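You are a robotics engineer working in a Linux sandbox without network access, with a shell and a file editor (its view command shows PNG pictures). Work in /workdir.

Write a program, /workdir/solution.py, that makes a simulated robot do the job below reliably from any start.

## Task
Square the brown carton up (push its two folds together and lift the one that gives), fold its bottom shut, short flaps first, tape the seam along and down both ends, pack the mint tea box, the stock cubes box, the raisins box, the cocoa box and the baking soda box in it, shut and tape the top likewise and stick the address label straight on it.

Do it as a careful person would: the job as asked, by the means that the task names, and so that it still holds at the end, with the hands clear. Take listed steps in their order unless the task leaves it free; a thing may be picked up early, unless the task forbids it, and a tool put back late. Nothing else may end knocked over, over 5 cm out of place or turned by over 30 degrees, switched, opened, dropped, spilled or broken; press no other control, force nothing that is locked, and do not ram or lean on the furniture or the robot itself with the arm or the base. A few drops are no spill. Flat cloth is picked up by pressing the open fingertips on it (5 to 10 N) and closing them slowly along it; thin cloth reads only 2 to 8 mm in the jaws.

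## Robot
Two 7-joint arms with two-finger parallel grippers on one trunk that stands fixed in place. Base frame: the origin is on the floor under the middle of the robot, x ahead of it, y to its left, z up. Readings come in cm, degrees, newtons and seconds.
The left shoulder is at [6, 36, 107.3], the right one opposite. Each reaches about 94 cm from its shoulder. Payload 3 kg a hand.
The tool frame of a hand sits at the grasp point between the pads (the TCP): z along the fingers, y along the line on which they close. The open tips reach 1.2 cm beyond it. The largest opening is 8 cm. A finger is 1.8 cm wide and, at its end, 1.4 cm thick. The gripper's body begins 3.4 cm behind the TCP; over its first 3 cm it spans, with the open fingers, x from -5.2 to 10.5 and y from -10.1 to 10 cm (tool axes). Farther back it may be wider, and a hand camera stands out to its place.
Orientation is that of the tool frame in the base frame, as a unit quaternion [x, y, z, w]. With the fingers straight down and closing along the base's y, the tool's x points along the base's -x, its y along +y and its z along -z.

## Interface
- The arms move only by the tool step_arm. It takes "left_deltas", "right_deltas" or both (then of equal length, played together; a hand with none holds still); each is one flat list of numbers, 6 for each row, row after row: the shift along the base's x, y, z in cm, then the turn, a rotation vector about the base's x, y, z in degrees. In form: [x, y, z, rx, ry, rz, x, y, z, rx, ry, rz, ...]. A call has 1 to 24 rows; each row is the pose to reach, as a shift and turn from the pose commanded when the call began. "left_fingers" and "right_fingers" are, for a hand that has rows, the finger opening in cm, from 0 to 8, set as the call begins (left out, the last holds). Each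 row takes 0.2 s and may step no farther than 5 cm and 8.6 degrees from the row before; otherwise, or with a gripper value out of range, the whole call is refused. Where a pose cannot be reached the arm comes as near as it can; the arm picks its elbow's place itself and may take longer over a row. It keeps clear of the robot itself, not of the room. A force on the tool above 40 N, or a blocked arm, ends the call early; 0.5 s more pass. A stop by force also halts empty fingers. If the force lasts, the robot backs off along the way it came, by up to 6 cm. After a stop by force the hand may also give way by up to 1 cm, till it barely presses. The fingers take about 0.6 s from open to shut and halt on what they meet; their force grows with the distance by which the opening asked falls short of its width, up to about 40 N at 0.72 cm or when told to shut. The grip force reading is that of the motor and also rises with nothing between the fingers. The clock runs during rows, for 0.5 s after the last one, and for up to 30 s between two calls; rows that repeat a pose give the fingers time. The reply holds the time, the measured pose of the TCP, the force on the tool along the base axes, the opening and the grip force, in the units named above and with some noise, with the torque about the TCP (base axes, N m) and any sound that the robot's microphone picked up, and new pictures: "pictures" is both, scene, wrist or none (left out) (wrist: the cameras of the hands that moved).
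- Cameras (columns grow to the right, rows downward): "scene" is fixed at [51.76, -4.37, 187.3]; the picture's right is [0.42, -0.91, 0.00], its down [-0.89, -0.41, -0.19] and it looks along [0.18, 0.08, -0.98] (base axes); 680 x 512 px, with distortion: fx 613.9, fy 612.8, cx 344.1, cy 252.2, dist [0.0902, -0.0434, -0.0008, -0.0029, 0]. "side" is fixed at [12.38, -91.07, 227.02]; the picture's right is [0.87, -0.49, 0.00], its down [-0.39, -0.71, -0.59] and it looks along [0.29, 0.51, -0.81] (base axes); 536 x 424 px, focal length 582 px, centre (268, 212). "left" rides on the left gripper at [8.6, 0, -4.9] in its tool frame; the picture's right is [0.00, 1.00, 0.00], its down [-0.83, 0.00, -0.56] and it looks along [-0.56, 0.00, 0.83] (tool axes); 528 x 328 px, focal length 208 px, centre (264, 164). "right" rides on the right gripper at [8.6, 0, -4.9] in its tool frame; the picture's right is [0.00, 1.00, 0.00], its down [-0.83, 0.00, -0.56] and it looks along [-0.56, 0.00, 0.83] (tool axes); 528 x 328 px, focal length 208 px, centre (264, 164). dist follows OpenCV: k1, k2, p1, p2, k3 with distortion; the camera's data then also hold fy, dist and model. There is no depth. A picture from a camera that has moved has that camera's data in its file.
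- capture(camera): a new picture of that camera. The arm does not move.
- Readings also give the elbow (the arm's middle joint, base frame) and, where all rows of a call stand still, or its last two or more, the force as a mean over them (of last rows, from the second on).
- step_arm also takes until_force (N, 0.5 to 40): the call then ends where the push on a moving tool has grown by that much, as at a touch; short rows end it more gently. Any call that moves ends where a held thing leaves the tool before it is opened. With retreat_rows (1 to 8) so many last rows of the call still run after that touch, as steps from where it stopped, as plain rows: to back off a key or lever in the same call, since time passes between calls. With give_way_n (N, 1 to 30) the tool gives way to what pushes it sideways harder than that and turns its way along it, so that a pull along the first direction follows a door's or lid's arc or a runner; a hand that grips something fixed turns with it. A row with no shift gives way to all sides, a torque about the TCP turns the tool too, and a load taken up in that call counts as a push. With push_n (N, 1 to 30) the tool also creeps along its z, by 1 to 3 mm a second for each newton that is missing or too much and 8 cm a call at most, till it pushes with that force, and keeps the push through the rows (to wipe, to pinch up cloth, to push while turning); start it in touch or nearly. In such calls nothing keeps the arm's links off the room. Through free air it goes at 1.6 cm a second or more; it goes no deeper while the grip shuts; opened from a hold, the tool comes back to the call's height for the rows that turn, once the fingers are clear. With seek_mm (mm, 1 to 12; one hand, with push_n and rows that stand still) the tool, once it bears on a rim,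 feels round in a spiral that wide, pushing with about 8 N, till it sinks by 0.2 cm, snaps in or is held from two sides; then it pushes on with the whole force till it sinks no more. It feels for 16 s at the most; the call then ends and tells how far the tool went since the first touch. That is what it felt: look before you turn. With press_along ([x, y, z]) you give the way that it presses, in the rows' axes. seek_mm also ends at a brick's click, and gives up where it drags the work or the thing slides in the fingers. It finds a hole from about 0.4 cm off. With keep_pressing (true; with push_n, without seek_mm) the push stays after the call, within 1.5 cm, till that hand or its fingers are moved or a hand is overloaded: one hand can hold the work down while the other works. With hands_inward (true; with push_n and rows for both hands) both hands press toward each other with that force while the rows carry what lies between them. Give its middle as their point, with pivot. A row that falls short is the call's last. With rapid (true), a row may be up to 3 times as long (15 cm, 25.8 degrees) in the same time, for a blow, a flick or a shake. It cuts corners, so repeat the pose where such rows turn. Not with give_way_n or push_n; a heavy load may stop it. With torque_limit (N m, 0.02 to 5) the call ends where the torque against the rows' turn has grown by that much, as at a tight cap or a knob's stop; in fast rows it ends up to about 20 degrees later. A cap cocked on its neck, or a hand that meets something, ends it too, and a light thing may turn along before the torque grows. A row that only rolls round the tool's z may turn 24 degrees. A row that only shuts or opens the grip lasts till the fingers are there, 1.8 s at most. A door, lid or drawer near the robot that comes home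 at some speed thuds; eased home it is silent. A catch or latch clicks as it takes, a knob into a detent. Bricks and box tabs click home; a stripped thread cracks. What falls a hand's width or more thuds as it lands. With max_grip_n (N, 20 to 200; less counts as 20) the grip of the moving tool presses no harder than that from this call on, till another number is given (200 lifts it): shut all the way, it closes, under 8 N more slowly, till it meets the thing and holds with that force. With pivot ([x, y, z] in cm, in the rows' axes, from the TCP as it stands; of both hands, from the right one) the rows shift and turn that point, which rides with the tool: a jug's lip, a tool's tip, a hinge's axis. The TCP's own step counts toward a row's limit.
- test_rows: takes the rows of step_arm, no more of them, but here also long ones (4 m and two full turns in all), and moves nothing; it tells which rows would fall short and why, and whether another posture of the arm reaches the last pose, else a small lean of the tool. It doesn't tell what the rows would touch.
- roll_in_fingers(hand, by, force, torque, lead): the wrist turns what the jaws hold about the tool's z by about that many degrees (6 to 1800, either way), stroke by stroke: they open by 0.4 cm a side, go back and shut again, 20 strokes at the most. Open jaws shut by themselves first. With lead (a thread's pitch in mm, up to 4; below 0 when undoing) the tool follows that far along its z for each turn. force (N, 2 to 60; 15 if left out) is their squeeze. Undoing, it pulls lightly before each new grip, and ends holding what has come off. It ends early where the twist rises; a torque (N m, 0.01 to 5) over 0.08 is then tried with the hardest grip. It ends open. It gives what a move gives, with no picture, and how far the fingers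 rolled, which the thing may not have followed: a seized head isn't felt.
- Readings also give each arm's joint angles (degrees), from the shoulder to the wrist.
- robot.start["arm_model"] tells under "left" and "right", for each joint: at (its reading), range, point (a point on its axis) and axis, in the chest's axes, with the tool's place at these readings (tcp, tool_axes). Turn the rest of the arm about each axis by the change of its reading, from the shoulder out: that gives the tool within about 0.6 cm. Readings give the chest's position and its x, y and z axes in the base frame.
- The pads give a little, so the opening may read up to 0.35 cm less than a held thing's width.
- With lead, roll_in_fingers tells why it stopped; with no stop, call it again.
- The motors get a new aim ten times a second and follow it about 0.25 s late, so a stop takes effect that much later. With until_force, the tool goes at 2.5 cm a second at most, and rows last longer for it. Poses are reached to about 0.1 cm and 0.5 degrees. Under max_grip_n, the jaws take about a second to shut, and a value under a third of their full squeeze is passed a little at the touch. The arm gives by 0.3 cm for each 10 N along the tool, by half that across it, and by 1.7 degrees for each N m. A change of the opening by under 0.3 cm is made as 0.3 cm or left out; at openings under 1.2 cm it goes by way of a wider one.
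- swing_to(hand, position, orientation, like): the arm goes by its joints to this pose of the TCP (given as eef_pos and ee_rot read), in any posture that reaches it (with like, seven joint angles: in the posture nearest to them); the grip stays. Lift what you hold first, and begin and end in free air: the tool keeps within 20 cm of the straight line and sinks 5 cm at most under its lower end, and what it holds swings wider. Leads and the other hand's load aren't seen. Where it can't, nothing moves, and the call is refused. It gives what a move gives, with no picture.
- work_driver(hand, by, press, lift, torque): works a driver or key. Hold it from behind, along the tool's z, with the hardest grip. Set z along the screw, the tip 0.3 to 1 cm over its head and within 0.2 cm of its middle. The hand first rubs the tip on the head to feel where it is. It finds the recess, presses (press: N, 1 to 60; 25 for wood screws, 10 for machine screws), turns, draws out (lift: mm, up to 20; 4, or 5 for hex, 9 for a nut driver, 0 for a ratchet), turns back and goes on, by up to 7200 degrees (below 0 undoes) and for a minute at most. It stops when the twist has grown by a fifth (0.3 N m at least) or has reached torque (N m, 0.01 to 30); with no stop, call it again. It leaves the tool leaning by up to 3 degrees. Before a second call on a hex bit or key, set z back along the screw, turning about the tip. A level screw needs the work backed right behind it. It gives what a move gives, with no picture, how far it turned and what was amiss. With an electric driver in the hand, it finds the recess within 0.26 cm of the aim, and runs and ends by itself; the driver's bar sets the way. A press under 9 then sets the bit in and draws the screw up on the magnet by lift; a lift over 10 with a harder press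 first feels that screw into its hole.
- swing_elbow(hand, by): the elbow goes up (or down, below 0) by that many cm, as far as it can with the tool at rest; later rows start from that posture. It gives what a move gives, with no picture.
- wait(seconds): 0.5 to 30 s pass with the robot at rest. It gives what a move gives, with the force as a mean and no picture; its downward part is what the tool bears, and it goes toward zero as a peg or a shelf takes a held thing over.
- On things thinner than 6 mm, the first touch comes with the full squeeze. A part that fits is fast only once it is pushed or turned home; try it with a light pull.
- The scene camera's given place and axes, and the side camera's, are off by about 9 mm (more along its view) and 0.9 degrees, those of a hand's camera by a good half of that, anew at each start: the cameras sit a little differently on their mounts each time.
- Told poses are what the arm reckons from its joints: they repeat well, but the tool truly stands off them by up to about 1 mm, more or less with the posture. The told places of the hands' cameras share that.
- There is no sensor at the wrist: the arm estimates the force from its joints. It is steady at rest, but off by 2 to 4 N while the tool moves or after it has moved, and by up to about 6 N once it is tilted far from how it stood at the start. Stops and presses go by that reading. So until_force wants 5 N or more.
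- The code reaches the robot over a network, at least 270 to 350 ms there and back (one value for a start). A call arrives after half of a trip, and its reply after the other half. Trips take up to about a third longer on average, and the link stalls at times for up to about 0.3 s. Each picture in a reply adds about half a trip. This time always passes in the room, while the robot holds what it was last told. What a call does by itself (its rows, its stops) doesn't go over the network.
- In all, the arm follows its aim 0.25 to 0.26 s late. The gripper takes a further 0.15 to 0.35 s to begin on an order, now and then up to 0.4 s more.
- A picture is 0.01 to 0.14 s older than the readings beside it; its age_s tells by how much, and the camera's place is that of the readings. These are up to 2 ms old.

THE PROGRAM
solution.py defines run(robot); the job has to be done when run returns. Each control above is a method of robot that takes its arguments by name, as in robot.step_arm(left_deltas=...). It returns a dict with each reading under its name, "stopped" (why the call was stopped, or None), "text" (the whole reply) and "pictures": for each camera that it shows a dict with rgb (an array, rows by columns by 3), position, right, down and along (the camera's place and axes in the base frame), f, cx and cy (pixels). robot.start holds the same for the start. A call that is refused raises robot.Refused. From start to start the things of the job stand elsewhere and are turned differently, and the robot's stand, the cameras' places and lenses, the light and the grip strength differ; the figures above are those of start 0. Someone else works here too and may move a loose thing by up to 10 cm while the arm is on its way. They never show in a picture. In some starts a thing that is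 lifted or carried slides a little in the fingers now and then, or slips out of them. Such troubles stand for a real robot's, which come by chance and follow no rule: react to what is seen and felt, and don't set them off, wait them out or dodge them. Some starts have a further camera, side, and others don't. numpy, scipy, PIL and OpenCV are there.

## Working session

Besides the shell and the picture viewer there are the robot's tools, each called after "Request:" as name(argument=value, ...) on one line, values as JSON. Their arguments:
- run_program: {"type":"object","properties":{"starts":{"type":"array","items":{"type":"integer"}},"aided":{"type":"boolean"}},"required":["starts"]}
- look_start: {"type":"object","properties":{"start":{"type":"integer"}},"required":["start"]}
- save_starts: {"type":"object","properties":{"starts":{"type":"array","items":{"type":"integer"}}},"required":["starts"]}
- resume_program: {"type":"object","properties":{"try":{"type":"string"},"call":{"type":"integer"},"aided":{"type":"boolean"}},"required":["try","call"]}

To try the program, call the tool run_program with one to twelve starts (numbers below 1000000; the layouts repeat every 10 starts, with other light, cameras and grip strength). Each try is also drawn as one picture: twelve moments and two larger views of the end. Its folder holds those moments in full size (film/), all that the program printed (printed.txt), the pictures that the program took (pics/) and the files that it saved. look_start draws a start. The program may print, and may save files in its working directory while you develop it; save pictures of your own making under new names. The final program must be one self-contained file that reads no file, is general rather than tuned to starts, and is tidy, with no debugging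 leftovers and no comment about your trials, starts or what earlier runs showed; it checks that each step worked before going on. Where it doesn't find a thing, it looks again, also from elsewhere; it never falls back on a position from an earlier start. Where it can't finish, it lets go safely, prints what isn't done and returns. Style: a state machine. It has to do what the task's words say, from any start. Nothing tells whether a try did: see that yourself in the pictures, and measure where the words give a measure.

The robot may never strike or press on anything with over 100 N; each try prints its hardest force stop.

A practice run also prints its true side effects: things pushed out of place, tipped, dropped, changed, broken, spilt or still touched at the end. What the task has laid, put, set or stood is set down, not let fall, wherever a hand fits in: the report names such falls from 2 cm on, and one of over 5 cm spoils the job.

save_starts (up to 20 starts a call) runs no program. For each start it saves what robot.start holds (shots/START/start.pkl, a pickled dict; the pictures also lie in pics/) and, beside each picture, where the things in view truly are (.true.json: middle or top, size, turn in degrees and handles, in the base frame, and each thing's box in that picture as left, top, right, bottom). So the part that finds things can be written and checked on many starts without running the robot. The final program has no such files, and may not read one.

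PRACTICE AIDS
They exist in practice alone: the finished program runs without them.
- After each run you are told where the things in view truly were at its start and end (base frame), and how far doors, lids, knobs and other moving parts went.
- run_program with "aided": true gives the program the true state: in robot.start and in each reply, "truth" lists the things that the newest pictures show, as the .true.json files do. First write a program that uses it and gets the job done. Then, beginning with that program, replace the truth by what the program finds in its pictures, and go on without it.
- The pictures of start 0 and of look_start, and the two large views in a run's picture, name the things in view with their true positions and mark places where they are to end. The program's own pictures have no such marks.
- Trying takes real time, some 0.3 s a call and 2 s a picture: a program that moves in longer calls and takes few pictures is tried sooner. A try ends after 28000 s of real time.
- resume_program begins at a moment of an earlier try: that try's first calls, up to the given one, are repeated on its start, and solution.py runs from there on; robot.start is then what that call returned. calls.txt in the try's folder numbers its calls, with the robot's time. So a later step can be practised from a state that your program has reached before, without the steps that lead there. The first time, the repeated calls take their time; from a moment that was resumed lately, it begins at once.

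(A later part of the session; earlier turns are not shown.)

```bash
cd /workdir; cat dev/lg.sh; for r in 41 42 44 49; do echo "--- $r"; awk '/== take_label/{f=1} f' runs/098_start$r/log.txt | grep -v "^    fit" | head -16 | cut -c1-330; done
```

```text
#!/bin/bash
# lg.sh run(048_start0) from-call to-call [width] [q] : compact log
awk -v a=$2 -v b=$3 '/^#[0-9]+ /{n=substr($1,2)+0} n>=a&&n<=b' /workdir/runs/$1*/log.txt | grep -v " capture " | grep -v "^   carton" | sed -E 's/ t=[0-9.]+//; s/step_arm //; s/ +/ /g; s/\[ /[/g; s/left_fingers/lf/; s/right_fingers/rf/; s/stops so far: [0-9]+ ;//; s/\((left|right) hand\): the force on the tool changed.*/TOUCH/; s/out of reach, approached as far as the arm can/OOR/; s/the commanded pose.*//; s/ n=[0-9]+//g; s/\. /.0 /g; s/\(1 is at the shoulder\)//' | sed -E "s/ o=[0-9.]+//g; s/\\.0 \\]/.0]/g" | ( case "$5" in q) sed -E 's/ M=\[[^]]*\]//g';; m) sed -E 's/ q=\[[^]]*\]//g';; *) sed -E 's/ [qM]=\[[^]]*\]//g';; esac ) | cut -c1-${4:-220}
--- 41
== take_label
#436 step_arm  t=954.7 |l n=24 p=[ 36.  34. 106.] F=[ 0.7  0.4 -1. ] M=[-0.23, 0.11, 0.02] o=7.97 q=[8, -46, -4, 161, -4, 66, 7] |r n=24 p=[ 36.1 -34.  105.9] F=[ 0.1 -1.7  0.4] M=[0.07, 0.08, 0.06] o=7.99 q=[-2, -46, 6, 161, 5, 66, 0] 
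#437 step_arm right_fingers=3.0 t=956.9 |r n=4 p=[ 36.1 -34.  106. ] F=[-0.3 -0.7  2. ] M=[0.02, 0.05, 0.02] o=2.98 q=[-2, -46, 6, 161, 5, 66, 0] 
#438 swing_to hand=right t=960.5 |r n=0 p=[ 65.5 -32.5  96.4] F=[-0.4 -3.6  1.7] M=[0.11, 0.07, 0.04] o=2.98 q=[36, 14, -28, 140, 19, -14, -93] 
#439 step_arm  t=962.3 |r n=4 p=[ 65.7 -32.4  88.6] F=[-0.7 -2.2  1.8] M=[0.23, 0.01, 0.09] o=2.98 q=[23, 22, -17, 135, 14, -5, -90] 
#440 capture camera=right
#441 step_arm  t=966.0 |r n=12 p=[ 69.7 -33.3  82.7] F=[-1.6 -4.   1.2] M=[0.06, 0.11, 0.01] o=3.0 q=[14, 34, -9, 125, 11, -8, -88] 
#442 step_arm right_fingers=1.4 t=968.0 |r n=4 p=[ 69.8 -33.2  83. ] F=[-2.2 -2.4  5.6] M=[0.0, -0.26, -0.05] o=1.25 q=[14, 34, -9, 125, 11, -8, -88] 
#443 step_arm  t=969.6 |r n=1 p=[ 69.8 -33.2  83.4] F=[ 0.1 -0.8  0.8] M=[-0.05, 0.08, -0.12] o=1.13 q=[14, 33, -9, 125, 11, -8, -88] 
#444 step_arm right_fingers=0.0 t=971.6 |r n=4 p=[ 70.1 -33.2  84.2] F=[ 5.9 -2.8 15.9] M=[0.09, -0.34, 0.03] o=0.05 q=[15, 33, -10, 125, 11, -8, -88] 
#445 step_arm  t=974.2 |r n=9 p=[ 69.7 -33.2  87.6] F=[ 0.2 -2.3  0.8] M=[0.08, 0.03, -0.04] o=0.02 q=[18, 27, -13, 127, 10, -3, -88] 
#446 step_arm  t=977.0 |r n=10 p=[ 65.6 -32.9  96.5] F=[-0.1 -2.5  0.1] M=[0.08, -0.02, 0.11] o=0.02 q=[36, 14, -29, 141, 14, -14, -90] 
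#447 capture camera=right
#448 step_arm  t=978.8 |r n=5 p=[ 64.8 -32.8  99.4] F=[-0.9 -2.9  0.4] M=[0.13, -0.18, 0.08] o=0.02 q=[36, 15, -28, 145, 13, -33, -88] right hand out of reach, approached as far as the arm can: row 2 (row 2: joint 6 at its end (1 is at the shoulder); short by 0.3 cm and 1.0 degrees)
!! a move ended early: out of reach
   carton [ 61.1   4.5 -12.4  92.8  90.   90.   90.   90. ] {'lbf': 90, 'rbf': 90, 'fbf': 90, 'bw': 92, 'bbf': 90, 'lw': 88, 'btf': 90, 'rw': 88, 'ltf': 95, 'ftf': 90, 'rtf': 92} cpu 0.2
--- 42
== take_label
#423 step_arm  t=924.5 |l n=24 p=[ 35.9  34.  106. ] F=[-0.3 -0.9  0.1] M=[-0.05, -0.01, -0.05] o=7.96 q=[10, -47, -6, 161, -5, 66, 8] |r n=24 p=[ 36.  -34.  105.9] F=[-0.9 -0.2 -0.7] M=[0.17, -0.15, 0.03] o=7.99 q=[-6, -47, 9, 161, 7, 66, -3] 
#424 step_arm right_fingers=3.0 t=926.9 |r n=4 p=[ 36.  -34.  105.9] F=[-0.4 -0.6 -0.6] M=[0.22, -0.08, 0.03] o=2.95 q=[-6, -47, 9, 161, 7, 66, -3] 
#425 swing_to hand=right t=929.9 |r n=0 p=[ 56.6 -48.7  96.5] F=[ 0.1 -0.3  1.3] M=[0.14, -0.17, 0.23] o=2.95 q=[-38, 6, 10, 149, -55, -22, -59] 
#426 step_arm  t=931.5 |r n=4 p=[ 56.9 -48.7  88.6] F=[-0.2  0.4  0. ] M=[0.04, -0.09, 0.1] o=2.95 q=[-42, 16, 15, 142, -63, -11, -54] 
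#427 capture camera=right
#428 step_arm  t=935.3 |r n=12 p=[ 61.  -49.   82.7] F=[-2.5  0.8  0.5] M=[0.04, -0.25, 0.07] o=2.95 q=[-22, 29, -2, 134, -51, -17, -61] 
#429 step_arm right_fingers=1.4 t=937.3 |r n=4 p=[ 60.9 -49.1  82.8] F=[-2.4  0.1  2.9] M=[-0.08, 0.01, 0.05] o=1.42 q=[-22, 29, -2, 134, -51, -17, -61] 
#430 step_arm  t=938.3 |r n=1 p=[ 61.  -49.1  83.4] F=[-0.4  0.4 -0.7] M=[-0.05, -0.09, 0.03] o=1.37 q=[-24, 28, 0, 134, -53, -16, -60] stopped in row 1 (right hand): the held thing left the tool; the commanded pose is now the measured one
!! a move ended early: stopped in row 1 (right hand): the held thing left the tool; the commanded pose is now the measured one
   carton [ 66.   -1.  -12.8  92.8  90.   90.   90.   90. ] {'bbf': 90, 'lbf': 90, 'fbf': 90, 'lw': 88, 'bw': 92, 'ltf': 95, 'ftf': 90, 'rbf': 91, 'rw': 88, 'btf': 90, 'rtf': 91} cpu 0.1
== recover
#431 step_arm  t=939.7 |l n=2 p=[ 36.  34. 106.] F=[-1.3 -0.4 -1. ] M=[-0.04, -0.1, 0.22] o=7.96 q=[10, -46, -6, 161, -5, 66, 8] |r n=2 p=[ 61.  -49.1  89.2] F=[-0.3 -0.5 -0.5] M=[0.15, -0.26, 0.21] o=1.37 q=[-54, 22, 30, 136, -55, -4, -62] 
#432 step_arm  t=940.7 |l n=1 p=[ 36.1  34.  106. ] F=[-1.2 -0.3 -0.8] M=[-0.01, -0.1, 0.24] o=7.96 q=[10, -46, -6, 161, -5, 66, 8] 
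#433 step_arm  t=944.5 |r n=15 p=[ 36. -34. 106.] F=[-0.6  0.2 -1.2] M=[0.01, -0.02, 0.07] o=1.37 q=[-134, 58, 143, 159, -32, 75, 33] 
#434 swing_to hand=right t=950.0 |r n=0 p=[ 36. -34. 106.] F=[-0.8 -0.9 -1.6] M=[0.13, -0.18, -0.11] o=1.37 q=[1, -46, 2, 161, 2, 65, 3] 
--- 44
== take_label
#393 step_arm  t=896.0 |l n=24 p=[ 36.  34. 106.] F=[-0.4 -1.3 -0.2] M=[0.03, 0.25, -0.08] o=7.96 q=[12, -47, -8, 161, -7, 66, 10] |r n=24 p=[ 35.9 -34.  106. ] F=[-2.  -2.9  0. ] M=[0.25, -0.25, -0.11] o=8.0 q=[-6, -47, 9, 161, 7, 66, -2] 
#394 step_arm right_fingers=3.0 t=898.2 |r n=4 p=[ 35.9 -34.  105.9] F=[-1.6 -2.9  0.3] M=[0.23, -0.23, -0.07] o=2.98 q=[-6, -47, 9, 161, 7, 66, -2] 
#395 swing_to hand=right t=901.5 |r n=0 p=[ 52.5 -32.6  96.5] F=[-0.7 -2.1 -2.9] M=[0.01, -0.17, 0.14] o=2.98 q=[-18, -5, 26, 165, 12, -22, -93] 
#396 step_arm  t=903.3 |r n=4 p=[ 52.6 -32.6  88.5] F=[ 0.  -1.4 -2.8] M=[0.22, -0.26, 0.13] o=2.98 q=[-12, 9, 25, 158, 33, -18, -112] 
#397 capture camera=right
#398 step_arm  t=907.1 |r n=12 p=[ 56.7 -33.   82.7] F=[-1.1 -1.7 -2.1] M=[-0.02, -0.13, 0.09] o=2.98 q=[-10, 24, 20, 148, 29, -24, -114] 
#399 step_arm right_fingers=1.4 t=909.2 |r n=4 p=[ 56.8 -33.   82.7] F=[-0.7 -1.9 -2.7] M=[0.09, -0.22, 0.06] o=1.54 q=[-10, 24, 20, 148, 29, -24, -114] 
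#400 step_arm  t=910.3 |r n=1 p=[ 56.8 -33.   83.4] F=[-0.4 -2.1 -3.2] M=[0.11, -0.08, 0.04] o=1.5 q=[-9, 23, 20, 148, 30, -23, -114] 
#401 step_arm right_fingers=0.0 t=912.5 |r n=4 p=[ 56.8 -33.   83.7] F=[-4.1 -1.9  4.8] M=[0.37, -0.12, 0.31] o=0.36 q=[-10, 23, 20, 149, 29, -24, -113] 
#402 step_arm  t=915.2 |r n=9 p=[ 56.8 -33.1  87.6] F=[-1.  -0.8 -2.8] M=[0.04, -0.21, 0.04] o=0.0 q=[-4, 14, 16, 150, 34, -16, -116] 
#403 step_arm  t=918.1 |r n=10 p=[ 52.7 -33.   96.4] F=[-1.7 -1.1 -3.1] M=[0.02, -0.19, 0.13] o=0.0 q=[-16, -4, 24, 165, 10, -23, -92] 
#404 capture camera=right
#405 step_arm  t=919.9 |r n=5 p=[ 52.2 -33.   98.1] F=[ 0.5 -1.3 -3.5] M=[0.06, -0.28, 0.04] o=0.0 q=[-32, -5, 39, 167, 7, -33, -89] right hand out of reach, approached as far as the arm can: row 2 (row 2: joint 6 at its end (1 is at the shoulder); short by 1.7 cm and 8.0 degrees)
!! a move ended early: out of reach
   carton [63.1 -0.4 -8.6 92.6 90.  90.  90.  90. ] {'lbf': 90, 'fbf': 90, 'bw': 92, 'bbf': 90, 'btf': 90, 'lw': 88, 'rbf': 91, 'rw': 88, 'rtf': 91, 'ltf': 95, 'ftf': 90} cpu 0.2
--- 49
== take_label
#419 step_arm  t=930.1 |l n=24 p=[ 36.   34.1 106. ] F=[-1.1 -0.2 -0.9] M=[0.06, -0.07, 0.07] o=7.98 q=[15, -47, -10, 161, -8, 66, 11] |r n=24 p=[ 36.1 -34.1 105.9] F=[1.9 0.2 0.1] M=[0.0, 0.2, 0.05] o=7.98 q=[-21, -50, 23, 160, 19, 68, -13] 
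#420 swing_to hand=right t=931.8 |r n=0 p=[ 36. -34. 106.] F=[1.4 1.3 1.8] M=[-0.11, 0.04, 0.14] o=7.98 q=[2, -46, 2, 161, 2, 66, 2] 
#421 step_arm right_fingers=3.0 t=934.0 |r n=4 p=[ 36.1 -34.  106. ] F=[0.5 0.2 0.2] M=[-0.08, -0.11, 0.11] o=2.96 q=[2, -46, 2, 161, 2, 66, 2] 
#422 swing_to hand=right t=937.8 |r n=0 p=[ 52.8 -42.8  96.4] F=[-0.6  0.5  2.3] M=[-0.12, 0.01, 0.35] o=2.96 q=[7, -3, -26, 162, -30, -23, -77] 
#423 step_arm  t=939.6 |r n=4 p=[ 53.  -42.7  88.6] F=[-3.2  0.7  1.8] M=[-0.21, -0.22, 0.23] o=2.96 q=[1, 10, -21, 155, -45, -18, -61] 
#424 capture camera=right
#425 step_arm  t=943.5 |r n=12 p=[ 56.9 -43.   82.7] F=[-2.5 -0.4  0.7] M=[-0.09, -0.14, 0.38] o=2.96 q=[6, 26, -24, 145, -42, -25, -59] 
#426 step_arm right_fingers=1.4 t=946.4 |r n=4 p=[ 56.9 -43.   83.1] F=[-5.  -0.1  6.7] M=[-0.09, -0.52, 0.47] o=1.17 q=[6, 25, -24, 145, -42, -25, -59] 
#427 step_arm  t=947.6 |r n=1 p=[ 56.9 -43.   83.4] F=[-1.3 -0.4  1.7] M=[-0.15, 0.04, 0.22] o=1.38 q=[6, 24, -23, 145, -42, -24, -59] stopped in row 1 (right hand): the held thing left the tool; the commanded pose is now the measured one
!! a move ended early: stopped in row 1 (right hand): the held thing left the tool; the commanded pose is now the measured one
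   carton [63.9 -1.3 -9.2 92.2 90.  90.  90.  90. ] {'bbf': 90, 'fbf': 90, 'lbf': 91, 'rw': 87, 'rbf': 90, 'bw': 93, 'rtf': 92, 'lw': 87, 'ltf': 94, 'ftf': 90, 'btf': 90} cpu 0.1
== recover
#428 step_arm  t=949.0 |l n=2 p=[ 36.   34.1 106. ] F=[-0.5 -0.3 -0.3] M=[-0.06, 0.01, 0.09] o=7.98 q=[15, -47, -10, 161, -8, 66, 11] |r n=2 p=[ 56.9 -43.1  89.2] F=[-0.8 -1.5 -0.7] M=[0.06, -0.16, 0.31] o=1.38 q=[-14, 13, -7, 145, -60, -13, -47] 
#429 step_arm  t=950.1 |l n=1 p=[ 36.   34.  105.9] F=[-0.5 -1.   0.1] M=[0.02, 0.01, 0.14] o=7.98 q=[15, -47, -10, 161, -8, 66, 11] 
#430 step_arm  t=951.7 |r n=2 p=[ 56.8 -43.1  94.1] F=[-1.6  1.   0. ] M=[-0.04, -0.19, 0.2] o=1.38 q=[-85, 9, 67, 149, -45, -1, -64] 
```

```bash
cd /workdir; diff <(sed -n '/def take_label/,/def press_label/p' /tmp/src_089/e_job.py) <(sed -n '/def take_label/,/def press_label/p' src/e_job.py); for r in 36 39 37 34; do echo "--- $r"; awk '/== take_label/{f=1} f' runs/097_start$r/log.txt | grep -v "^    fit" | head -24 | cut -c1-260; done
```

```text
7,9c7,11
<         self.arms.swing("right", self.label.pose() @ on_label(-2, 14), LABEL_POSTURE)
<         self.arms.move({"right": pinch(-2, 6)}, step=2, opening=3)
<         self.look_for(self.label, [self.view("right")], ["right"])
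---
>         self.arms.grip("right", 3)
>         self.arms.swing("right", self.label.pose() @ on_label(-2, 14), PEELING_POSTURE)
>         self.arms.move({"right": pinch(-2, 6)}, step=2)
>         before = self.view("right")
>         self.look_for(self.label, [before], ["right"])
18c20,22
<         self.view("right")
---
>         expect(whiteness(self.label, self.view("right")) < 0.6 * whiteness(self.label, before), "the label is still on its feeder")
>         self.arms.move({"right": self.label.pose() @ on_label(-4, 23, 80)})
>         self.park("right")
22a27
>         self.arms.swing("right", self.carton.pose() @ LABEL_PLACE @ on_label(1.8, 20), LAYING_POSTURE)
--- 36
== take_label
#604 step_arm  t=1298.3 |l n=24 p=[ 36.  34. 106.] F=[0.7 1.2 0.9] M=[-0.12, 0.11, -0.01] o=7.96 q=[2, -46, 2, 161, 2, 66, 2] |r n=24 p=[ 36. -34. 106.] F=[-1.3 -0.1 -1.3] M=[0.0, -0.01, -0.01] o=7.99 q=[-17, -49, 20, 160, 16, 68, -10] 
#605 swing_to hand=right t=1301.4 |r n=0 p=[ 54.7 -39.8  96.4] F=[-0.1  2.   2. ] M=[-0.37, 0.23, -0.09] o=7.99 q=[-33, 0, 16, 157, -42, -22, -68] 
#606 step_arm right_fingers=3.0 t=1303.1 |r n=4 p=[ 54.9 -39.7  88.5] F=[-2.1  0.1 -0.2] M=[-0.03, -0.25, 0.03] o=3.02 q=[-27, 11, 14, 153, -33, -14, -77] 
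#607 capture camera=right
#608 step_arm  t=1306.8 |r n=12 p=[ 58.7 -39.6  82.6] F=[-8.   1.8  0.9] M=[-0.3, 0.07, -0.05] o=3.08 q=[-16, 25, 6, 146, -17, -19, -89] 
#609 step_arm max_grip_n=200 right_fingers=1.4 t=1308.8 |r n=4 p=[ 58.9 -39.6  82.7] F=[-0.6  1.   1. ] M=[-0.24, 0.06, 0.04] o=1.38 q=[-15, 25, 6, 145, -17, -20, -89] 
#610 step_arm  t=1309.8 |r n=1 p=[ 58.9 -39.6  83.3] F=[-2.5  1.9  0.5] M=[-0.24, -0.05, -0.01] o=1.38 q=[-16, 24, 6, 146, -17, -19, -89] 
#611 step_arm max_grip_n=200 right_fingers=0.0 t=1311.8 |r n=4 p=[ 59.1 -39.5  84. ] F=[3.  1.3 8.4] M=[-0.19, -0.29, 0.05] o=0.37 q=[-16, 23, 6, 146, -17, -20, -88] 
#612 step_arm  t=1314.4 |r n=9 p=[ 58.9 -39.6  87.6] F=[-1.2 -0.3 -0.6] M=[-0.05, -0.18, 0.0] o=0.0 q=[-24, 16, 14, 147, -23, -12, -84] 
#613 step_arm  t=1317.2 |r n=10 p=[ 54.8 -40.   96.4] F=[-1.4  0.7 -0.1] M=[-0.25, -0.09, 0.05] o=0.0 q=[-39, 1, 22, 157, -42, -23, -68] 
#614 capture camera=right
#615 step_arm  t=1318.6 |l n=1 p=[ 36.  34. 106.] F=[ 0.9 -0.6  0. ] M=[0.14, 0.17, -0.14] o=7.96 q=[2, -46, 2, 161, 2, 66, 2] |r n=1 p=[ 54.8 -40.   96.3] F=[-1.6  0.7  0. ] M=[-0.25, -0.11, 0.07] o=0.0 q=[-39, 1, 22, 157, -42, -23, -68] 
#616 step_arm  t=1319.6 |r n=1 p=[ 54.8 -40.   96.4] F=[-1.7  0.7  0. ] M=[-0.22, -0.11, 0.07] o=0.0 q=[-39, 1, 22, 157, -42, -23, -68] 
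#617 swing_to hand=right t=1323.0 |r n=0 p=[ 36. -42. 106.] F=[1.2 0.4 0.2] M=[-0.08, 0.19, 0.01] o=0.0 q=[-5, -45, -6, 160, -4, 65, -8] 
#618 step_arm  t=1324.2 |r n=2 p=[ 36. -34. 106.] F=[-2.3 -0.9 -0.7] M=[0.09, -0.17, 0.02] o=0.0 q=[1, -46, 3, 161, 2, 66, 2] 
   carton [ 64.9  -1.3 -12.6  92.9  90.   90.   90.   90. ] {'lbf': 90, 'fbf': 90, 'rbf': 91, 'rw': 88, 'bbf': 90, 'bw': 92, 'lw': 88, 'btf': 90, 'rtf': 92, 'ltf': 94, 'ftf': 90} cpu 0.1
== lay_label
#619 step_arm  t=1328.2 |r n=12 p=[61.1  3.  97.5] F=[-0.1  0.4  0.3] M=[-0.12, 0.1, 0.17] o=0.0 q=[12, 24, 30, 111, -74, 44, 15] 
#620 capture camera=scene
#621 step_arm  t=1335.0 |r n=24 p=[61.6  2.9 88.1] F=[-1.7  0.5  0.9] M=[-0.18, 0.04, 0.04] o=0.0 q=[16, 34, 25, 108, -85, 43, 26] 
#622 step_arm  t=1336.4 |r n=3 p=[61.5  3.  87.8] F=[-3.1  0.1  2.4] M=[-0.11, -0.21, 0.08] o=0.0 q=[17, 34, 25, 108, -85, 43, 26] 
#623 step_arm max_grip_n=200 right_fingers=2.0 t=1338.2 |r n=4 p=[61.5  3.  87.6] F=[-2.5  2.5 -1.1] M=[-0.26, -0.19, 0.1] o=2.0 q=[17, 34, 25, 108, -85, 43, 26] 
#624 step_arm  t=1341.2 |r n=11 p=[56.3  4.1 88.2] F=[0.5 2.7 0.2] M=[-0.2, 0.14, -0.09] o=2.0 q=[19, 30, 26, 115, -84, 45, 30] 
--- 39
== take_label
#422 step_arm  t=972.5 |l n=24 p=[ 36.  34. 106.] F=[-0.9  0.4  1.6] M=[-0.09, -0.22, -0.09] o=7.96 q=[2, -46, 2, 160, 2, 66, 3] |r n=24 p=[ 36. -34. 106.] F=[ 0.1 -1.2  0.2] M=[0.07, -0.07, -0.33] o=7.99 q=[-11, -47, 14, 160, 11, 67, -6] 
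#423 swing_to hand=right t=975.7 |r n=0 p=[ 52.7 -42.6  96.4] F=[-0.6  1.4  0.6] M=[-0.12, 0.02, -0.04] o=7.99 q=[6, -3, -24, 162, -28, -23, -78] 
#424 step_arm right_fingers=3.0 t=977.9 |r n=4 p=[ 52.9 -42.6  88.5] F=[-1.1  0.2 -2. ] M=[-0.12, -0.36, 0.02] o=2.96 q=[0, 10, -19, 155, -43, -18, -63] 
#425 capture camera=right
#426 step_arm  t=981.7 |r n=12 p=[ 56.8 -43.3  82.7] F=[-1.8  0.1 -2.2] M=[-0.22, -0.15, -0.17] o=2.96 q=[3, 26, -21, 145, -42, -25, -61] 
#427 step_arm max_grip_n=200 right_fingers=1.4 t=983.7 |r n=4 p=[ 56.8 -43.2  83.2] F=[-2.   1.1 -1.6] M=[-0.15, -0.35, -0.13] o=1.36 q=[4, 25, -22, 146, -41, -26, -61] stopped in row 4 (right hand): the held thing left the tool; the commanded pose is now the 
!! a move ended early: stopped in row 4 (right hand): the held thing left the tool; the commanded pose is now the measured one
   carton [64.3 -2.9 -9.1 91.9 90.  90.  90.  90. ] {'fbf': 90, 'lbf': 90, 'bbf': 90, 'bw': 92, 'lw': 88, 'btf': 90, 'rbf': 92, 'rw': 88, 'ltf': 95, 'ftf': 90, 'rtf': 91} cpu 0.1
== recover
#428 step_arm  t=985.7 |l n=2 p=[ 36.  34. 106.] F=[-0.6  1.1  0.8] M=[-0.35, -0.08, 0.16] o=7.96 q=[2, -46, 2, 161, 2, 66, 3] |r n=2 p=[ 56.9 -43.2  89.2] F=[ 0.1  0.  -1.5] M=[0.05, -0.16, 0.0] o=1.36 q=[-12, 13, -8, 145, -58, -14, -49] 
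#429 step_arm  t=986.8 |l n=1 p=[ 36.  34. 106.] F=[-0.5  1.1  0.7] M=[-0.35, -0.07, 0.17] o=7.96 q=[2, -46, 2, 161, 2, 66, 3] 
#430 step_arm  t=988.8 |r n=2 p=[ 56.9 -43.2  94.2] F=[ 0.2 -1.  -1.5] M=[0.03, -0.08, 0.04] o=1.36 q=[-85, 10, 67, 148, -50, -2, -61] 
#431 swing_to hand=right t=992.8 |r n=0 p=[ 36. -42. 106.] F=[ 0.7  0.  -0.3] M=[-0.12, -0.08, -0.12] o=1.36 q=[-6, -45, -5, 160, -4, 65, -8] 
#432 step_arm  t=994.2 |r n=2 p=[ 36. -34. 106.] F=[-1.5  0.1 -1.5] M=[-0.1, -0.22, -0.13] o=1.36 q=[1, -46, 3, 161, 2, 66, 2] 
#433 step_arm  t=997.7 |l n=12 p=[ 58.2  13.1 100.5] F=[-1.   0.8  1.7] M=[-0.1, -0.35, 0.04] o=7.96 q=[22, 4, 0, 126, 15, 41, -58] |r n=12 p=[ 53.4 -16.4 100.6] F=[0.6 1.2 1.2] M=[-0.21, 0.06, -0.07] o=1.36 q=[20, -6, 1, 139, 12, 35, -38] 
#434 capture camera=left
#435 capture camera=right
#436 capture camera=scene
   carton [64.3 -3.  -9.2 91.8 85.2 84.  87.7 90. ] {'fbf': 90, 'lbf': 90, 'bbf': 90, 'bw': 92, 'lw': 88, 'btf': 90, 'rbf': 92, 'rw': 88, 'ltf': 95, 'ftf': 90, 'rtf': 91} cpu 0.3
== take_label
#437 step_arm  t=1002.9 |l n=12 p=[ 36.  34. 106.] F=[0.4 0.9 1. ] M=[-0.04, -0.21, -0.08] o=7.96 q=[2, -46, 1, 161, 1, 66, 3] |r n=12 p=[ 36. -34. 106.] F=[ 0.1  0.2 -1.5] M=[-0.16, 0.03, -0.1] o=1.36 q=[1, -46, 2, 161, 2, 65, 2] 
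#438 swing_to hand=right t=1006.0 |r n=0 p=[ 52.8 -43.3  96.4] F=[-0.7  0.9 -0.7] M=[-0.1, -0.01, 0.01] o=1.36 q=[7, -2, -27, 162, -33, -23, -75] 
#439 step_arm right_fingers=3.0 t=1007.9 |r n=4 p=[ 53.  -43.4  88.6] F=[-1.8  0.8  0.9] M=[-0.21, 0.04, -0.09] o=2.96 q=[1, 10, -22, 154, -50, -18, -58] 
--- 37
== take_label
#449 step_arm  t=1015.5 |l n=24 p=[ 36.  34. 106.] F=[ 1.5  1.2 -0.5] M=[-0.19, 0.18, -0.11] o=7.97 q=[2, -46, 1, 161, 1, 66, 3] |r n=24 p=[ 36.  -34.1 106. ] F=[-1.5 -2.  -0.5] M=[0.14, -0.09, 0.05] o=8.0 q=[-17, -49, 19, 160, 16, 68, -10] 
#450 swing_to hand=right t=1018.8 |r n=0 p=[ 57.9 -37.7  96.4] F=[-3.6 -1.   0.6] M=[0.08, -0.16, 0.07] o=8.0 q=[13, 4, -6, 154, 32, -20, -108] 
#451 step_arm right_fingers=3.0 t=1021.1 |r n=4 p=[ 58.1 -37.7  88.6] F=[-2.1 -0.8 -0.6] M=[0.16, -0.15, 0.1] o=2.98 q=[13, 13, -7, 148, 31, -12, -106] 
#452 capture camera=right
#453 step_arm  t=1024.8 |r n=12 p=[ 62.  -38.7  82.7] F=[-1.3 -1.2  0.8] M=[0.02, -0.06, 0.02] o=2.98 q=[2, 27, 1, 139, 22, -17, -101] 
#454 step_arm max_grip_n=200 right_fingers=1.4 t=1027.9 |r n=4 p=[ 62.  -38.7  83.2] F=[-1.9 -1.   2. ] M=[0.02, -0.3, 0.12] o=1.02 q=[2, 26, 1, 140, 21, -18, -100] stopped in row 4 (right hand): the held thing left the tool; the commanded pose is now the meas
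!! a move ended early: stopped in row 4 (right hand): the held thing left the tool; the commanded pose is now the measured one
   carton [67.6 -2.4 -8.3 93.  90.  90.  90.  90. ] {'lbf': 90, 'fbf': 90, 'bbf': 90, 'bw': 92, 'lw': 88, 'btf': 90, 'rbf': 90, 'rw': 88, 'ltf': 95, 'ftf': 90, 'rtf': 90} cpu 0.1
== recover
#455 step_arm  t=1029.2 |l n=2 p=[ 36.  34. 106.] F=[ 1.3  0.5 -1.6] M=[-0.1, 0.11, -0.1] o=7.97 q=[2, -46, 1, 161, 1, 66, 3] |r n=2 p=[ 62.  -38.7  89.1] F=[-1.5 -2.   0.3] M=[0.19, -0.22, 0.13] o=1.46 q=[13, 17, -10, 142, 25, -9, -102] 
#456 step_arm  t=1030.3 |l n=1 p=[ 36.  34. 106.] F=[ 1.6  0.3 -1.4] M=[-0.07, 0.15, -0.1] o=7.97 q=[2, -46, 1, 161, 1, 66, 3] 
#457 step_arm  t=1034.2 |r n=12 p=[ 35.9 -34.  105.8] F=[-1.  -1.8 -0.5] M=[0.21, -0.19, 0.09] o=1.46 q=[37, -53, -30, 160, -26, 71, 26] 
#458 swing_to hand=right t=1036.3 |r n=0 p=[ 36. -34. 106.] F=[-1.5 -1.6 -1. ] M=[0.13, -0.08, 0.1] o=1.46 q=[2, -46, 2, 161, 2, 66, 2] 
#459 step_arm  t=1039.6 |l n=12 p=[ 61.2  13.5 100.6] F=[-0.6  0.4 -0.3] M=[-0.29, -0.27, 0.08] o=7.97 q=[20, 8, 0, 120, 15, 43, -58] |r n=12 p=[ 56.8 -15.9 100.6] F=[-1.4 -1.7  0.5] M=[0.15, 0.07, 0.03] o=1.46 q=[20, 0, 1, 133, 12, 37, -40] 
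#460 capture camera=left
#461 capture camera=right
#462 capture camera=scene
   carton [67.6 -2.4 -8.3 92.7 85.4 83.5 87.7 89.6] {'lbf': 90, 'fbf': 90, 'bbf': 90, 'bw': 92, 'lw': 88, 'btf': 90, 'rbf': 90, 'rw': 88, 'ltf': 95, 'ftf': 90, 'rtf': 90} cpu 0.3
== take_label
#463 step_arm  t=1044.7 |l n=12 p=[ 36.  34. 106.] F=[ 1.3 -0.1 -0.4] M=[0.02, -0.08, -0.08] o=7.97 q=[3, -46, 1, 161, 1, 66, 3] |r n=12 p=[ 36. -34. 106.] F=[ 0.  -2.1 -0.6] M=[0.23, 0.04, 0.06] o=1.46 q=[2, -46, 2, 161, 1, 65, 3] 
#464 swing_to hand=right t=1048.2 |r n=0 p=[ 58.  -38.1  96.4] F=[-2.5 -0.4 -0.1] M=[0.03, -0.13, 0.0] o=1.46 q=[13, 3, -8, 154, 28, -20, -105] 
#465 step_arm right_fingers=3.0 t=1050.1 |r n=4 p=[ 58.1 -38.1  88.6] F=[-1.  -1.1  0.6] M=[0.1, -0.08, 0.13] o=3.04 q=[12, 13, -8, 149, 25, -12, -102] 
#466 capture camera=right
--- 34
== take_label
#661 step_arm  t=1551.6 |l n=24 p=[ 36.  34. 106.] F=[-1.  -1.   0.5] M=[0.04, -0.03, 0.06] o=7.97 q=[6, -46, -2, 161, -2, 65, 5] |r n=24 p=[ 35.9 -34.  106. ] F=[-0.3 -1.4 -1.7] M=[0.15, -0.04, 0.08] o=8.0 q=[-2, -46, 5, 161, 5, 66, 0] 
#662 swing_to hand=right t=1554.8 |r n=0 p=[ 53.1 -32.5  96.4] F=[-0.3 -0.6  2.2] M=[0.01, -0.01, 0.31] o=8.0 q=[-16, -3, 25, 164, 13, -23, -95] 
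#663 step_arm right_fingers=3.0 t=1556.9 |r n=4 p=[ 53.3 -32.5  88.6] F=[ 0.8 -1.3  0.9] M=[0.07, 0.04, 0.3] o=3.01 q=[-8, 9, 21, 157, 32, -18, -111] 
#664 capture camera=right
#665 step_arm  t=1560.6 |r n=12 p=[ 56.9 -32.9  82.6] F=[-8.1 -1.2  0.8] M=[-0.03, -0.01, 0.3] o=3.07 q=[-8, 24, 18, 148, 26, -23, -111] 
#666 step_arm max_grip_n=200 right_fingers=1.4 t=1562.6 |r n=4 p=[ 57.1 -33.   82.8] F=[-4.5 -0.5  2.8] M=[0.02, 0.05, 0.27] o=1.41 q=[-8, 24, 17, 148, 27, -23, -111] 
#667 step_arm  t=1563.5 |r n=1 p=[ 57.1 -32.9  83.4] F=[-0.3 -1.2  1. ] M=[0.08, 0.02, 0.28] o=1.38 q=[-7, 23, 17, 148, 27, -22, -111] 
#668 step_arm max_grip_n=200 right_fingers=0.0 t=1565.5 |r n=4 p=[ 57.7 -32.9  84.3] F=[ 9.1  0.3 14.2] M=[-0.18, -0.77, -0.02] o=0.22 q=[-8, 22, 18, 148, 26, -24, -111] 
#669 step_arm  t=1568.1 |r n=9 p=[ 57.2 -32.9  87.6] F=[-0.7 -1.4  0.6] M=[0.11, -0.12, 0.23] o=0.03 q=[-2, 14, 13, 150, 31, -15, -113] 
#670 step_arm  t=1570.9 |r n=10 p=[ 53.  -33.   96.5] F=[-1.  -1.6  0.6] M=[0.09, -0.21, 0.36] o=0.03 q=[-14, -4, 20, 164, 9, -22, -92] 
#671 capture camera=right
#672 step_arm  t=1575.1 |r n=15 p=[ 36. -34. 106.] F=[-0.3 -0.2 -0.1] M=[-0.02, -0.1, 0.14] o=0.03 q=[-17, -49, 20, 160, 16, 68, -10] 
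   carton [ 62.7   0.6 -10.4  92.8  90.   90.   90.   90. ] {'lbf': 91, 'fbf': 90, 'bw': 92, 'bbf': 90, 'btf': 90, 'lw': 88, 'rw': 88, 'rbf': 90, 'rtf': 91, 'ltf': 95, 'ftf': 90} cpu 0.1
== lay_label
#673 step_arm  t=1578.6 |r n=12 p=[58.6  4.8 97.4] F=[-0.3 -2.1  1.7] M=[0.03, -0.08, 0.43] o=0.03 q=[-85, -33, 122, 118, -22, 20, -12] 
#674 capture camera=scene
#675 step_arm  t=1584.6 |r n=24 p=[59.2  4.8 88. ] F=[ 0.6 -1.5  2.5] M=[0.04, 0.11, 0.42] o=0.03 q=[-91, -45, 128, 117, -18, 11, -9] 
#676 step_arm  t=1586.0 |r n=3 p=[59.1  4.8 87.6] F=[ 1.4 -0.6  2.3] M=[0.08, 0.07, 0.47] o=0.03 q=[-91, -46, 128, 117, -18, 10, -8] 
#677 step_arm max_grip_n=200 right_fingers=2.0 t=1588.0 |r n=4 p=[59.1  4.8 87.6] F=[ 0.  -1.   2.6] M=[0.04, 0.13, 0.4] o=2.02 q=[-91, -45, 128, 117, -18, 11, -9] 
#678 step_arm  t=1591.0 |r n=11 p=[54.   5.7 88.2] F=[ 0.  -1.7  0.3] M=[0.1, -0.24, 0.33] o=2.02 q=[-81, -43, 124, 123, -18, 12, -5] 
#679 step_arm  t=1592.6 |r n=4 p=[49.   6.6 93.3] F=[ 0.5 -1.4  0.5] M=[0.1, -0.09, 0.46] o=2.02 q=[-68, -35, 115, 128, -23, 19, -2] 
   carton [ 62.7   0.6 -10.4  92.8  90.   90.   90.   90. ] {'lbf': 91, 'fbf': 90, 'bw': 92, 'bbf': 90, 'btf': 90, 'lw': 88, 'rw': 88, 'rbf': 90, 'rtf': 91, 'ltf': 95, 'ftf': 90} cpu 0.4
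== press_label
```

```bash
cd /workdir; dev/lg.sh 097_start37 466 490 200 q | head -40; echo; dev/lg.sh 098_start41 448 456 200 q | head -20; echo; dev/lg.sh 098_start42 436 470 200 q | head -60
```

```text
 fit label 1 views [66.4 -39.4 -9.0] -> [66.4 -39.4 -9.2] 0.90
#467 |r p=[62.0 -38.7 82.6] F=[-2.9 -1.5 0.1] q=[4, 27, -2, 140, 18, -17, -97] 
#468 max_grip_n=200 rf=1.4 |r p=[62.0 -38.7 82.7] F=[-2.0 -0.9 0.2] q=[4, 27, -2, 140, 18, -17, -97] 
#469 |r p=[62.0 -38.7 83.4] F=[-0.9 -0.5 -0.7] q=[4, 26, -2, 140, 18, -16, -97] 
#470 max_grip_n=200 rf=0.0 |r p=[62.3 -38.7 84.1] F=[0.9 -1.9 13.2] q=[4, 25, -2, 140, 18, -17, -97] 
#471 |r p=[62.0 -38.6 87.6] F=[-2.1 -1.8 -0.1] q=[11, 19, -9, 142, 20, -10, -98] 
#472 |r p=[57.9 -38.0 96.4] F=[-1.5 -1.8 1.2] q=[20, 4, -14, 154, 29, -20, -105] 
#474 |l p=[36.0 34.0 106.] F=[0.7 1.0 -0.6] q=[3, -46, 1, 161, 1, 66, 3] |r p=[57.9 -38.0 96.4] F=[-1.9 -1.7 1.3] q=[20, 4, -14, 154, 29, -20, -105] 
#475 |r p=[58.0 -38.0 96.8] F=[-2.1 -1.7 0.3] q=[21, 3, -14, 154, 31, -20, -107] 
#476 swing_to REFUSED it found no way there; nothing moved
!! a swing ended early: refused: it found no way there; nothing moved
== recover
#477 |l p=[36.0 34.0 106.] F=[0.9 0.9 -0.5] q=[3, -46, 1, 161, 1, 66, 3] |r p=[58.0 -38.0 96.8] F=[-2.2 -1.4 0.5] q=[21, 3, -14, 154, 31, -20, -107] 
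#478 |l p=[36.0 34.0 106.1] F=[1.0 0.8 0.0] q=[3, -46, 1, 161, 1, 66, 3] 
#479 |r p=[58.0 -38.0 96.9] F=[-2.4 -1.0 0.5] q=[21, 3, -14, 153, 32, -20, -108] 
#480 swing_to REFUSED it found no way there; nothing moved
!! a swing ended early: refused: it found no way there; nothing moved
== recover
#481 |l p=[36.0 34.0 106.1] F=[1.2 0.8 0.2] q=[3, -46, 1, 161, 1, 66, 3] |r p=[58.0 -38.0 96.9] F=[-2.4 -1.0 0.4] q=[21, 3, -14, 153, 32, -20, -108] 
#482 |l p=[36.1 34.0 106.0] F=[1.5 0.6 -0.6] q=[2, -46, 1, 161, 1, 65, 3] 
#483 |r p=[58.0 -38.0 96.9] F=[-2.4 -1.0 0.5] q=[21, 3, -14, 153, 32, -20, -108] 
#484 swing_to REFUSED it found no way there; nothing moved
!! a swing ended early: refused: it found no way there; nothing moved
== recover
#485 |l p=[36.1 34.0 106.0] F=[1.3 0.6 -0.4] q=[2, -46, 1, 161, 1, 65, 3] |r p=[58.0 -38.0 96.9] F=[-2.4 -1.0 0.5] q=[21, 3, -14, 153, 32, -20, -108] 
#486 |l p=[35.9 34.0 106.0] F=[0.0 0.7 0.3] q=[3, -47, 1, 161, 1, 65, 3] 
#487 |r p=[58.0 -38.0 96.9] F=[-2.6 -0.8 0.7] q=[21, 3, -14, 153, 32, -20, -108] 
#488 swing_to REFUSED it found no way there; nothing moved
!! a swing ended early: refused: it found no way there; nothing moved
#489 |l p=[35.9 34.0 106.0] F=[0.0 0.8 0.3] q=[3, -47, 1, 161, 1, 65, 3] |r p=[58.0 -38.0 96.9] F=[-2.6 -0.9 0.8] q=[21, 3, -14, 153, 32, -20, -108] 
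#490 |l p=[36.0 34.0 106.] F=[0.8 1.1 -0.5] q=[3, -46, 1, 161, 1, 66, 3] 

#448 |r p=[64.8 -32.8 99.4] F=[-0.9 -2.9 0.4] q=[36, 15, -28, 145, 13, -33, -88] right hand OOR: row 2 (row 2: joint 6 at its end ; short by 0.3 cm and 1.0 degrees)
!! a move ended early: out of reach
== recover
#449 |l p=[35.9 34.0 106.0] F=[0.2 -0.1 -0.7] q=[8, -46, -4, 161, -4, 66, 7] |r p=[64.8 -32.8 99.4] F=[-1.2 -3.0 0.3] q=[36, 14, -28, 145, 14, -33, -88] 
#450 |l p=[36.1 34.0 106.0] F=[-0.1 -0.2 -0.8] q=[8, -46, -4, 161, -3, 66, 6] 
#451 |r p=[64.8 -32.8 99.4] F=[-1.4 -2.7 0.5] q=[36, 14, -28, 145, 14, -33, -88] 
#452 swing_to REFUSED it found no way there; nothing moved
!! a swing ended early: refused: it found no way there; nothing moved
== recover
#452 |l p=[36.0 34.0 106.] F=[-0.1 -0.2 -0.9] q=[8, -46, -4, 161, -3, 66, 6] |r p=[64.8 -32.8 99.4] F=[-1.3 -2.7 0.4] q=[36, 14, -28, 145, 14, -33, -88] 
#453 |l p=[36.0 34.0 106.] F=[-0.1 -0.2 -0.9] q=[8, -46, -4, 161, -3, 66, 6] 
#454 |r p=[64.8 -32.8 99.4] F=[-1.4 -2.6 0.4] q=[36, 14, -28, 145, 14, -33, -88] 
#455 swing_to REFUSED it found no way there; nothing moved
!! a swing ended early: refused: it found no way there; nothing moved
== recover
#455 |l p=[36.0 34.0 106.] F=[-0.1 -0.2 -0.9] q=[8, -46, -4, 161, -3, 66, 6] |r p=[64.8 -32.8 99.4] F=[-1.3 -2.7 0.5] q=[36, 14, -28, 145, 14, -33, -88] 
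#456 |l p=[36.0 34.0 106.1] F=[-0.6 0.1 -0.6] q=[8, -47, -4, 161, -3, 66, 7] 

 fit carton 3 views [66.0 -1.0 -12.8 92.8 90.0 90.0 90.0 90.0] -> [66.0 -1.0 -13.0 92.5 87.4 87.3 84.1 90.0] 0.88
== take_label
#439 |l p=[36.1 33.9 106.0] F=[0.7 -1.1 -0.7] q=[11, -46, -6, 161, -5, 65, 8] |r p=[36.0 -34.0 106.] F=[-0.2 -0.4 -0.8] q=[2, -46, 2, 161, 2, 65, 2] 
#440 rf=3.0 |r p=[36.0 -34.0 106.] F=[-0.1 -0.2 -0.8] q=[2, -46, 2, 161, 2, 65, 2] 
#441 swing_to hand=right |r p=[56.8 -49.1 96.4] F=[0.5 0.6 0.2] q=[-44, 7, 15, 147, -59, -21, -57] 
#442 |r p=[57.1 -49.1 88.6] F=[0.7 -0.1 0.2] q=[-50, 18, 22, 141, -65, -9, -54] 
 fit label 1 views [65.3 -49.1 0.3] -> [65.5 -49.1 0.1] 0.90
#444 |r p=[61.1 -49.1 82.7] F=[-0.4 -1.6 0.9] q=[-22, 29, -2, 134, -52, -17, -60] 
#445 rf=1.4 |r p=[61.1 -49.1 82.8] F=[0.5 -1.0 1.6] q=[-22, 29, -2, 134, -52, -17, -60] 
#446 |r p=[61.1 -49.1 83.3] F=[-0.9 -0.8 -1.2] q=[-24, 28, -1, 134, -53, -16, -60] 
#447 rf=0.0 |r p=[61.5 -49.1 84.1] F=[5.3 -0.2 10.5] q=[-23, 28, -1, 134, -52, -17, -60] 
#448 |r p=[61.1 -49.1 87.6] F=[-0.3 0.5 -0.5] q=[-45, 23, 21, 135, -57, -7, -60] 
#449 |r p=[57.0 -49.1 96.5] F=[0.5 -0.9 -0.5] q=[-45, 7, 16, 147, -59, -21, -57] 
#451 |r p=[56.4 -49.1 98.5] F=[-1.4 -0.4 0.6] q=[-40, 6, 11, 153, -42, -33, -73] right hand OOR: row 2 (row 2: joint 6 at its end ; short by 1.4 cm and 6.0 degrees)
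!! a move ended early: out of reach
== recover
#452 |l p=[36.1 33.9 106.0] F=[0.6 -0.6 -1.0] q=[11, -46, -6, 161, -5, 65, 8] |r p=[56.4 -49.1 98.4] F=[-1.5 -0.7 0.8] q=[-40, 6, 12, 153, -42, -33, -73] 
#453 |l p=[35.9 34.0 106.0] F=[0.4 -0.9 -0.2] q=[11, -46, -6, 161, -5, 66, 8] 
#454 |r p=[56.4 -49.1 98.4] F=[-1.6 -0.3 0.8] q=[-40, 6, 12, 153, -42, -33, -73] 
#455 swing_to REFUSED it found no way there; nothing moved
!! a swing ended early: refused: it found no way there; nothing moved
== recover
#455 |l p=[35.9 34.0 106.0] F=[0.2 -1.0 -0.4] q=[11, -46, -6, 161, -5, 66, 8] |r p=[56.4 -49.1 98.4] F=[-1.7 -0.4 0.8] q=[-40, 6, 12, 153, -42, -33, -73] 
#456 |l p=[36.0 34.0 106.] F=[-0.4 -0.7 -0.4] q=[11, -46, -6, 160, -5, 66, 8] 
#457 |r p=[56.4 -49.1 98.5] F=[-0.8 -0.5 0.5] q=[-40, 6, 12, 153, -42, -33, -73] 
#458 swing_to hand=right |r p=[36.0 -42.0 106.] F=[-0.4 0.3 -0.6] q=[-5, -45, -6, 160, -4, 65, -7] 
#459 |r p=[36.0 -33.9 106.0] F=[-0.6 -0.3 -1.5] q=[1, -46, 3, 161, 2, 66, 2] 
#460 |l p=[61.0 15.5 100.7] F=[-0.3 0.2 -0.9] q=[32, 8, -14, 121, 18, 45, -67] |r p=[54.3 -13.6 100.6] F=[-0.4 -0.2 -0.3] q=[19, -3, 5, 136, 10, 34, -30] 
 fit carton 3 views [66.0 -1.0 -13.0 92.5 87.4 87.3 84.1 90.0] -> [66.0 -1.0 -12.8 92.8 87.0 87.3 83.5 90.0] 0.85
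== take_label
#464 |l p=[36.0 34.0 106.] F=[0.4 -1.1 -2.1] q=[12, -47, -7, 161, -6, 66, 9] |r p=[36.0 -34.0 106.] F=[-1.0 0.5 -0.1] q=[1, -46, 2, 161, 2, 66, 2] 
#465 rf=3.0 |r p=[36.0 -34.0 106.] F=[-1.0 0.1 -0.3] q=[1, -46, 2, 161, 2, 66, 2] 
#466 swing_to hand=right |r p=[57.0 -49.0 96.5] F=[-0.1 -0.4 -0.7] q=[-47, 7, 17, 147, -59, -21, -57] 
#467 |r p=[57.2 -49.1 88.6] F=[-0.3 0.9 0.0] q=[-51, 18, 24, 141, -63, -9, -56] 
 fit label 1 views [65.5 -49.1 0.1] -> [64.4 -47.3 1.0] 0.30
 fit label 1 views [61.0 -35.1 45.1] -> [61.0 -35.1 45.1] 0.00
 fit label 1 views [78.0 -54.6 0.1] -> [78.0 -54.6 0.1] 0.00
 fit label 1 views [79.0 -49.6 15.1] -> [79.0 -49.3 2.2] 0.33
 fit label 1 views [54.5 -54.1 0.1] -> [54.5 -54.1 0.1] 0.00
 fit label 1 views [73.5 -54.6 -4.9] -> [73.5 -54.6 -4.9] 0.00
#469 |l p=[36.0 34.0 106.] F=[-0.7 -1.9 -1.2] q=[12, -46, -7, 161, -6, 66, 9] |r p=[36.0 -34.0 106.] F=[-0.3 0.5 -1.1] q=[-134, 58, 143, 159, -32, 75, 33] 
#470 swing_to hand=right |r p=[36.0 -34.0 106.] F=[-0.8 0.2 -0.4] q=[2, -46, 2, 160, 2, 66, 2] 
```

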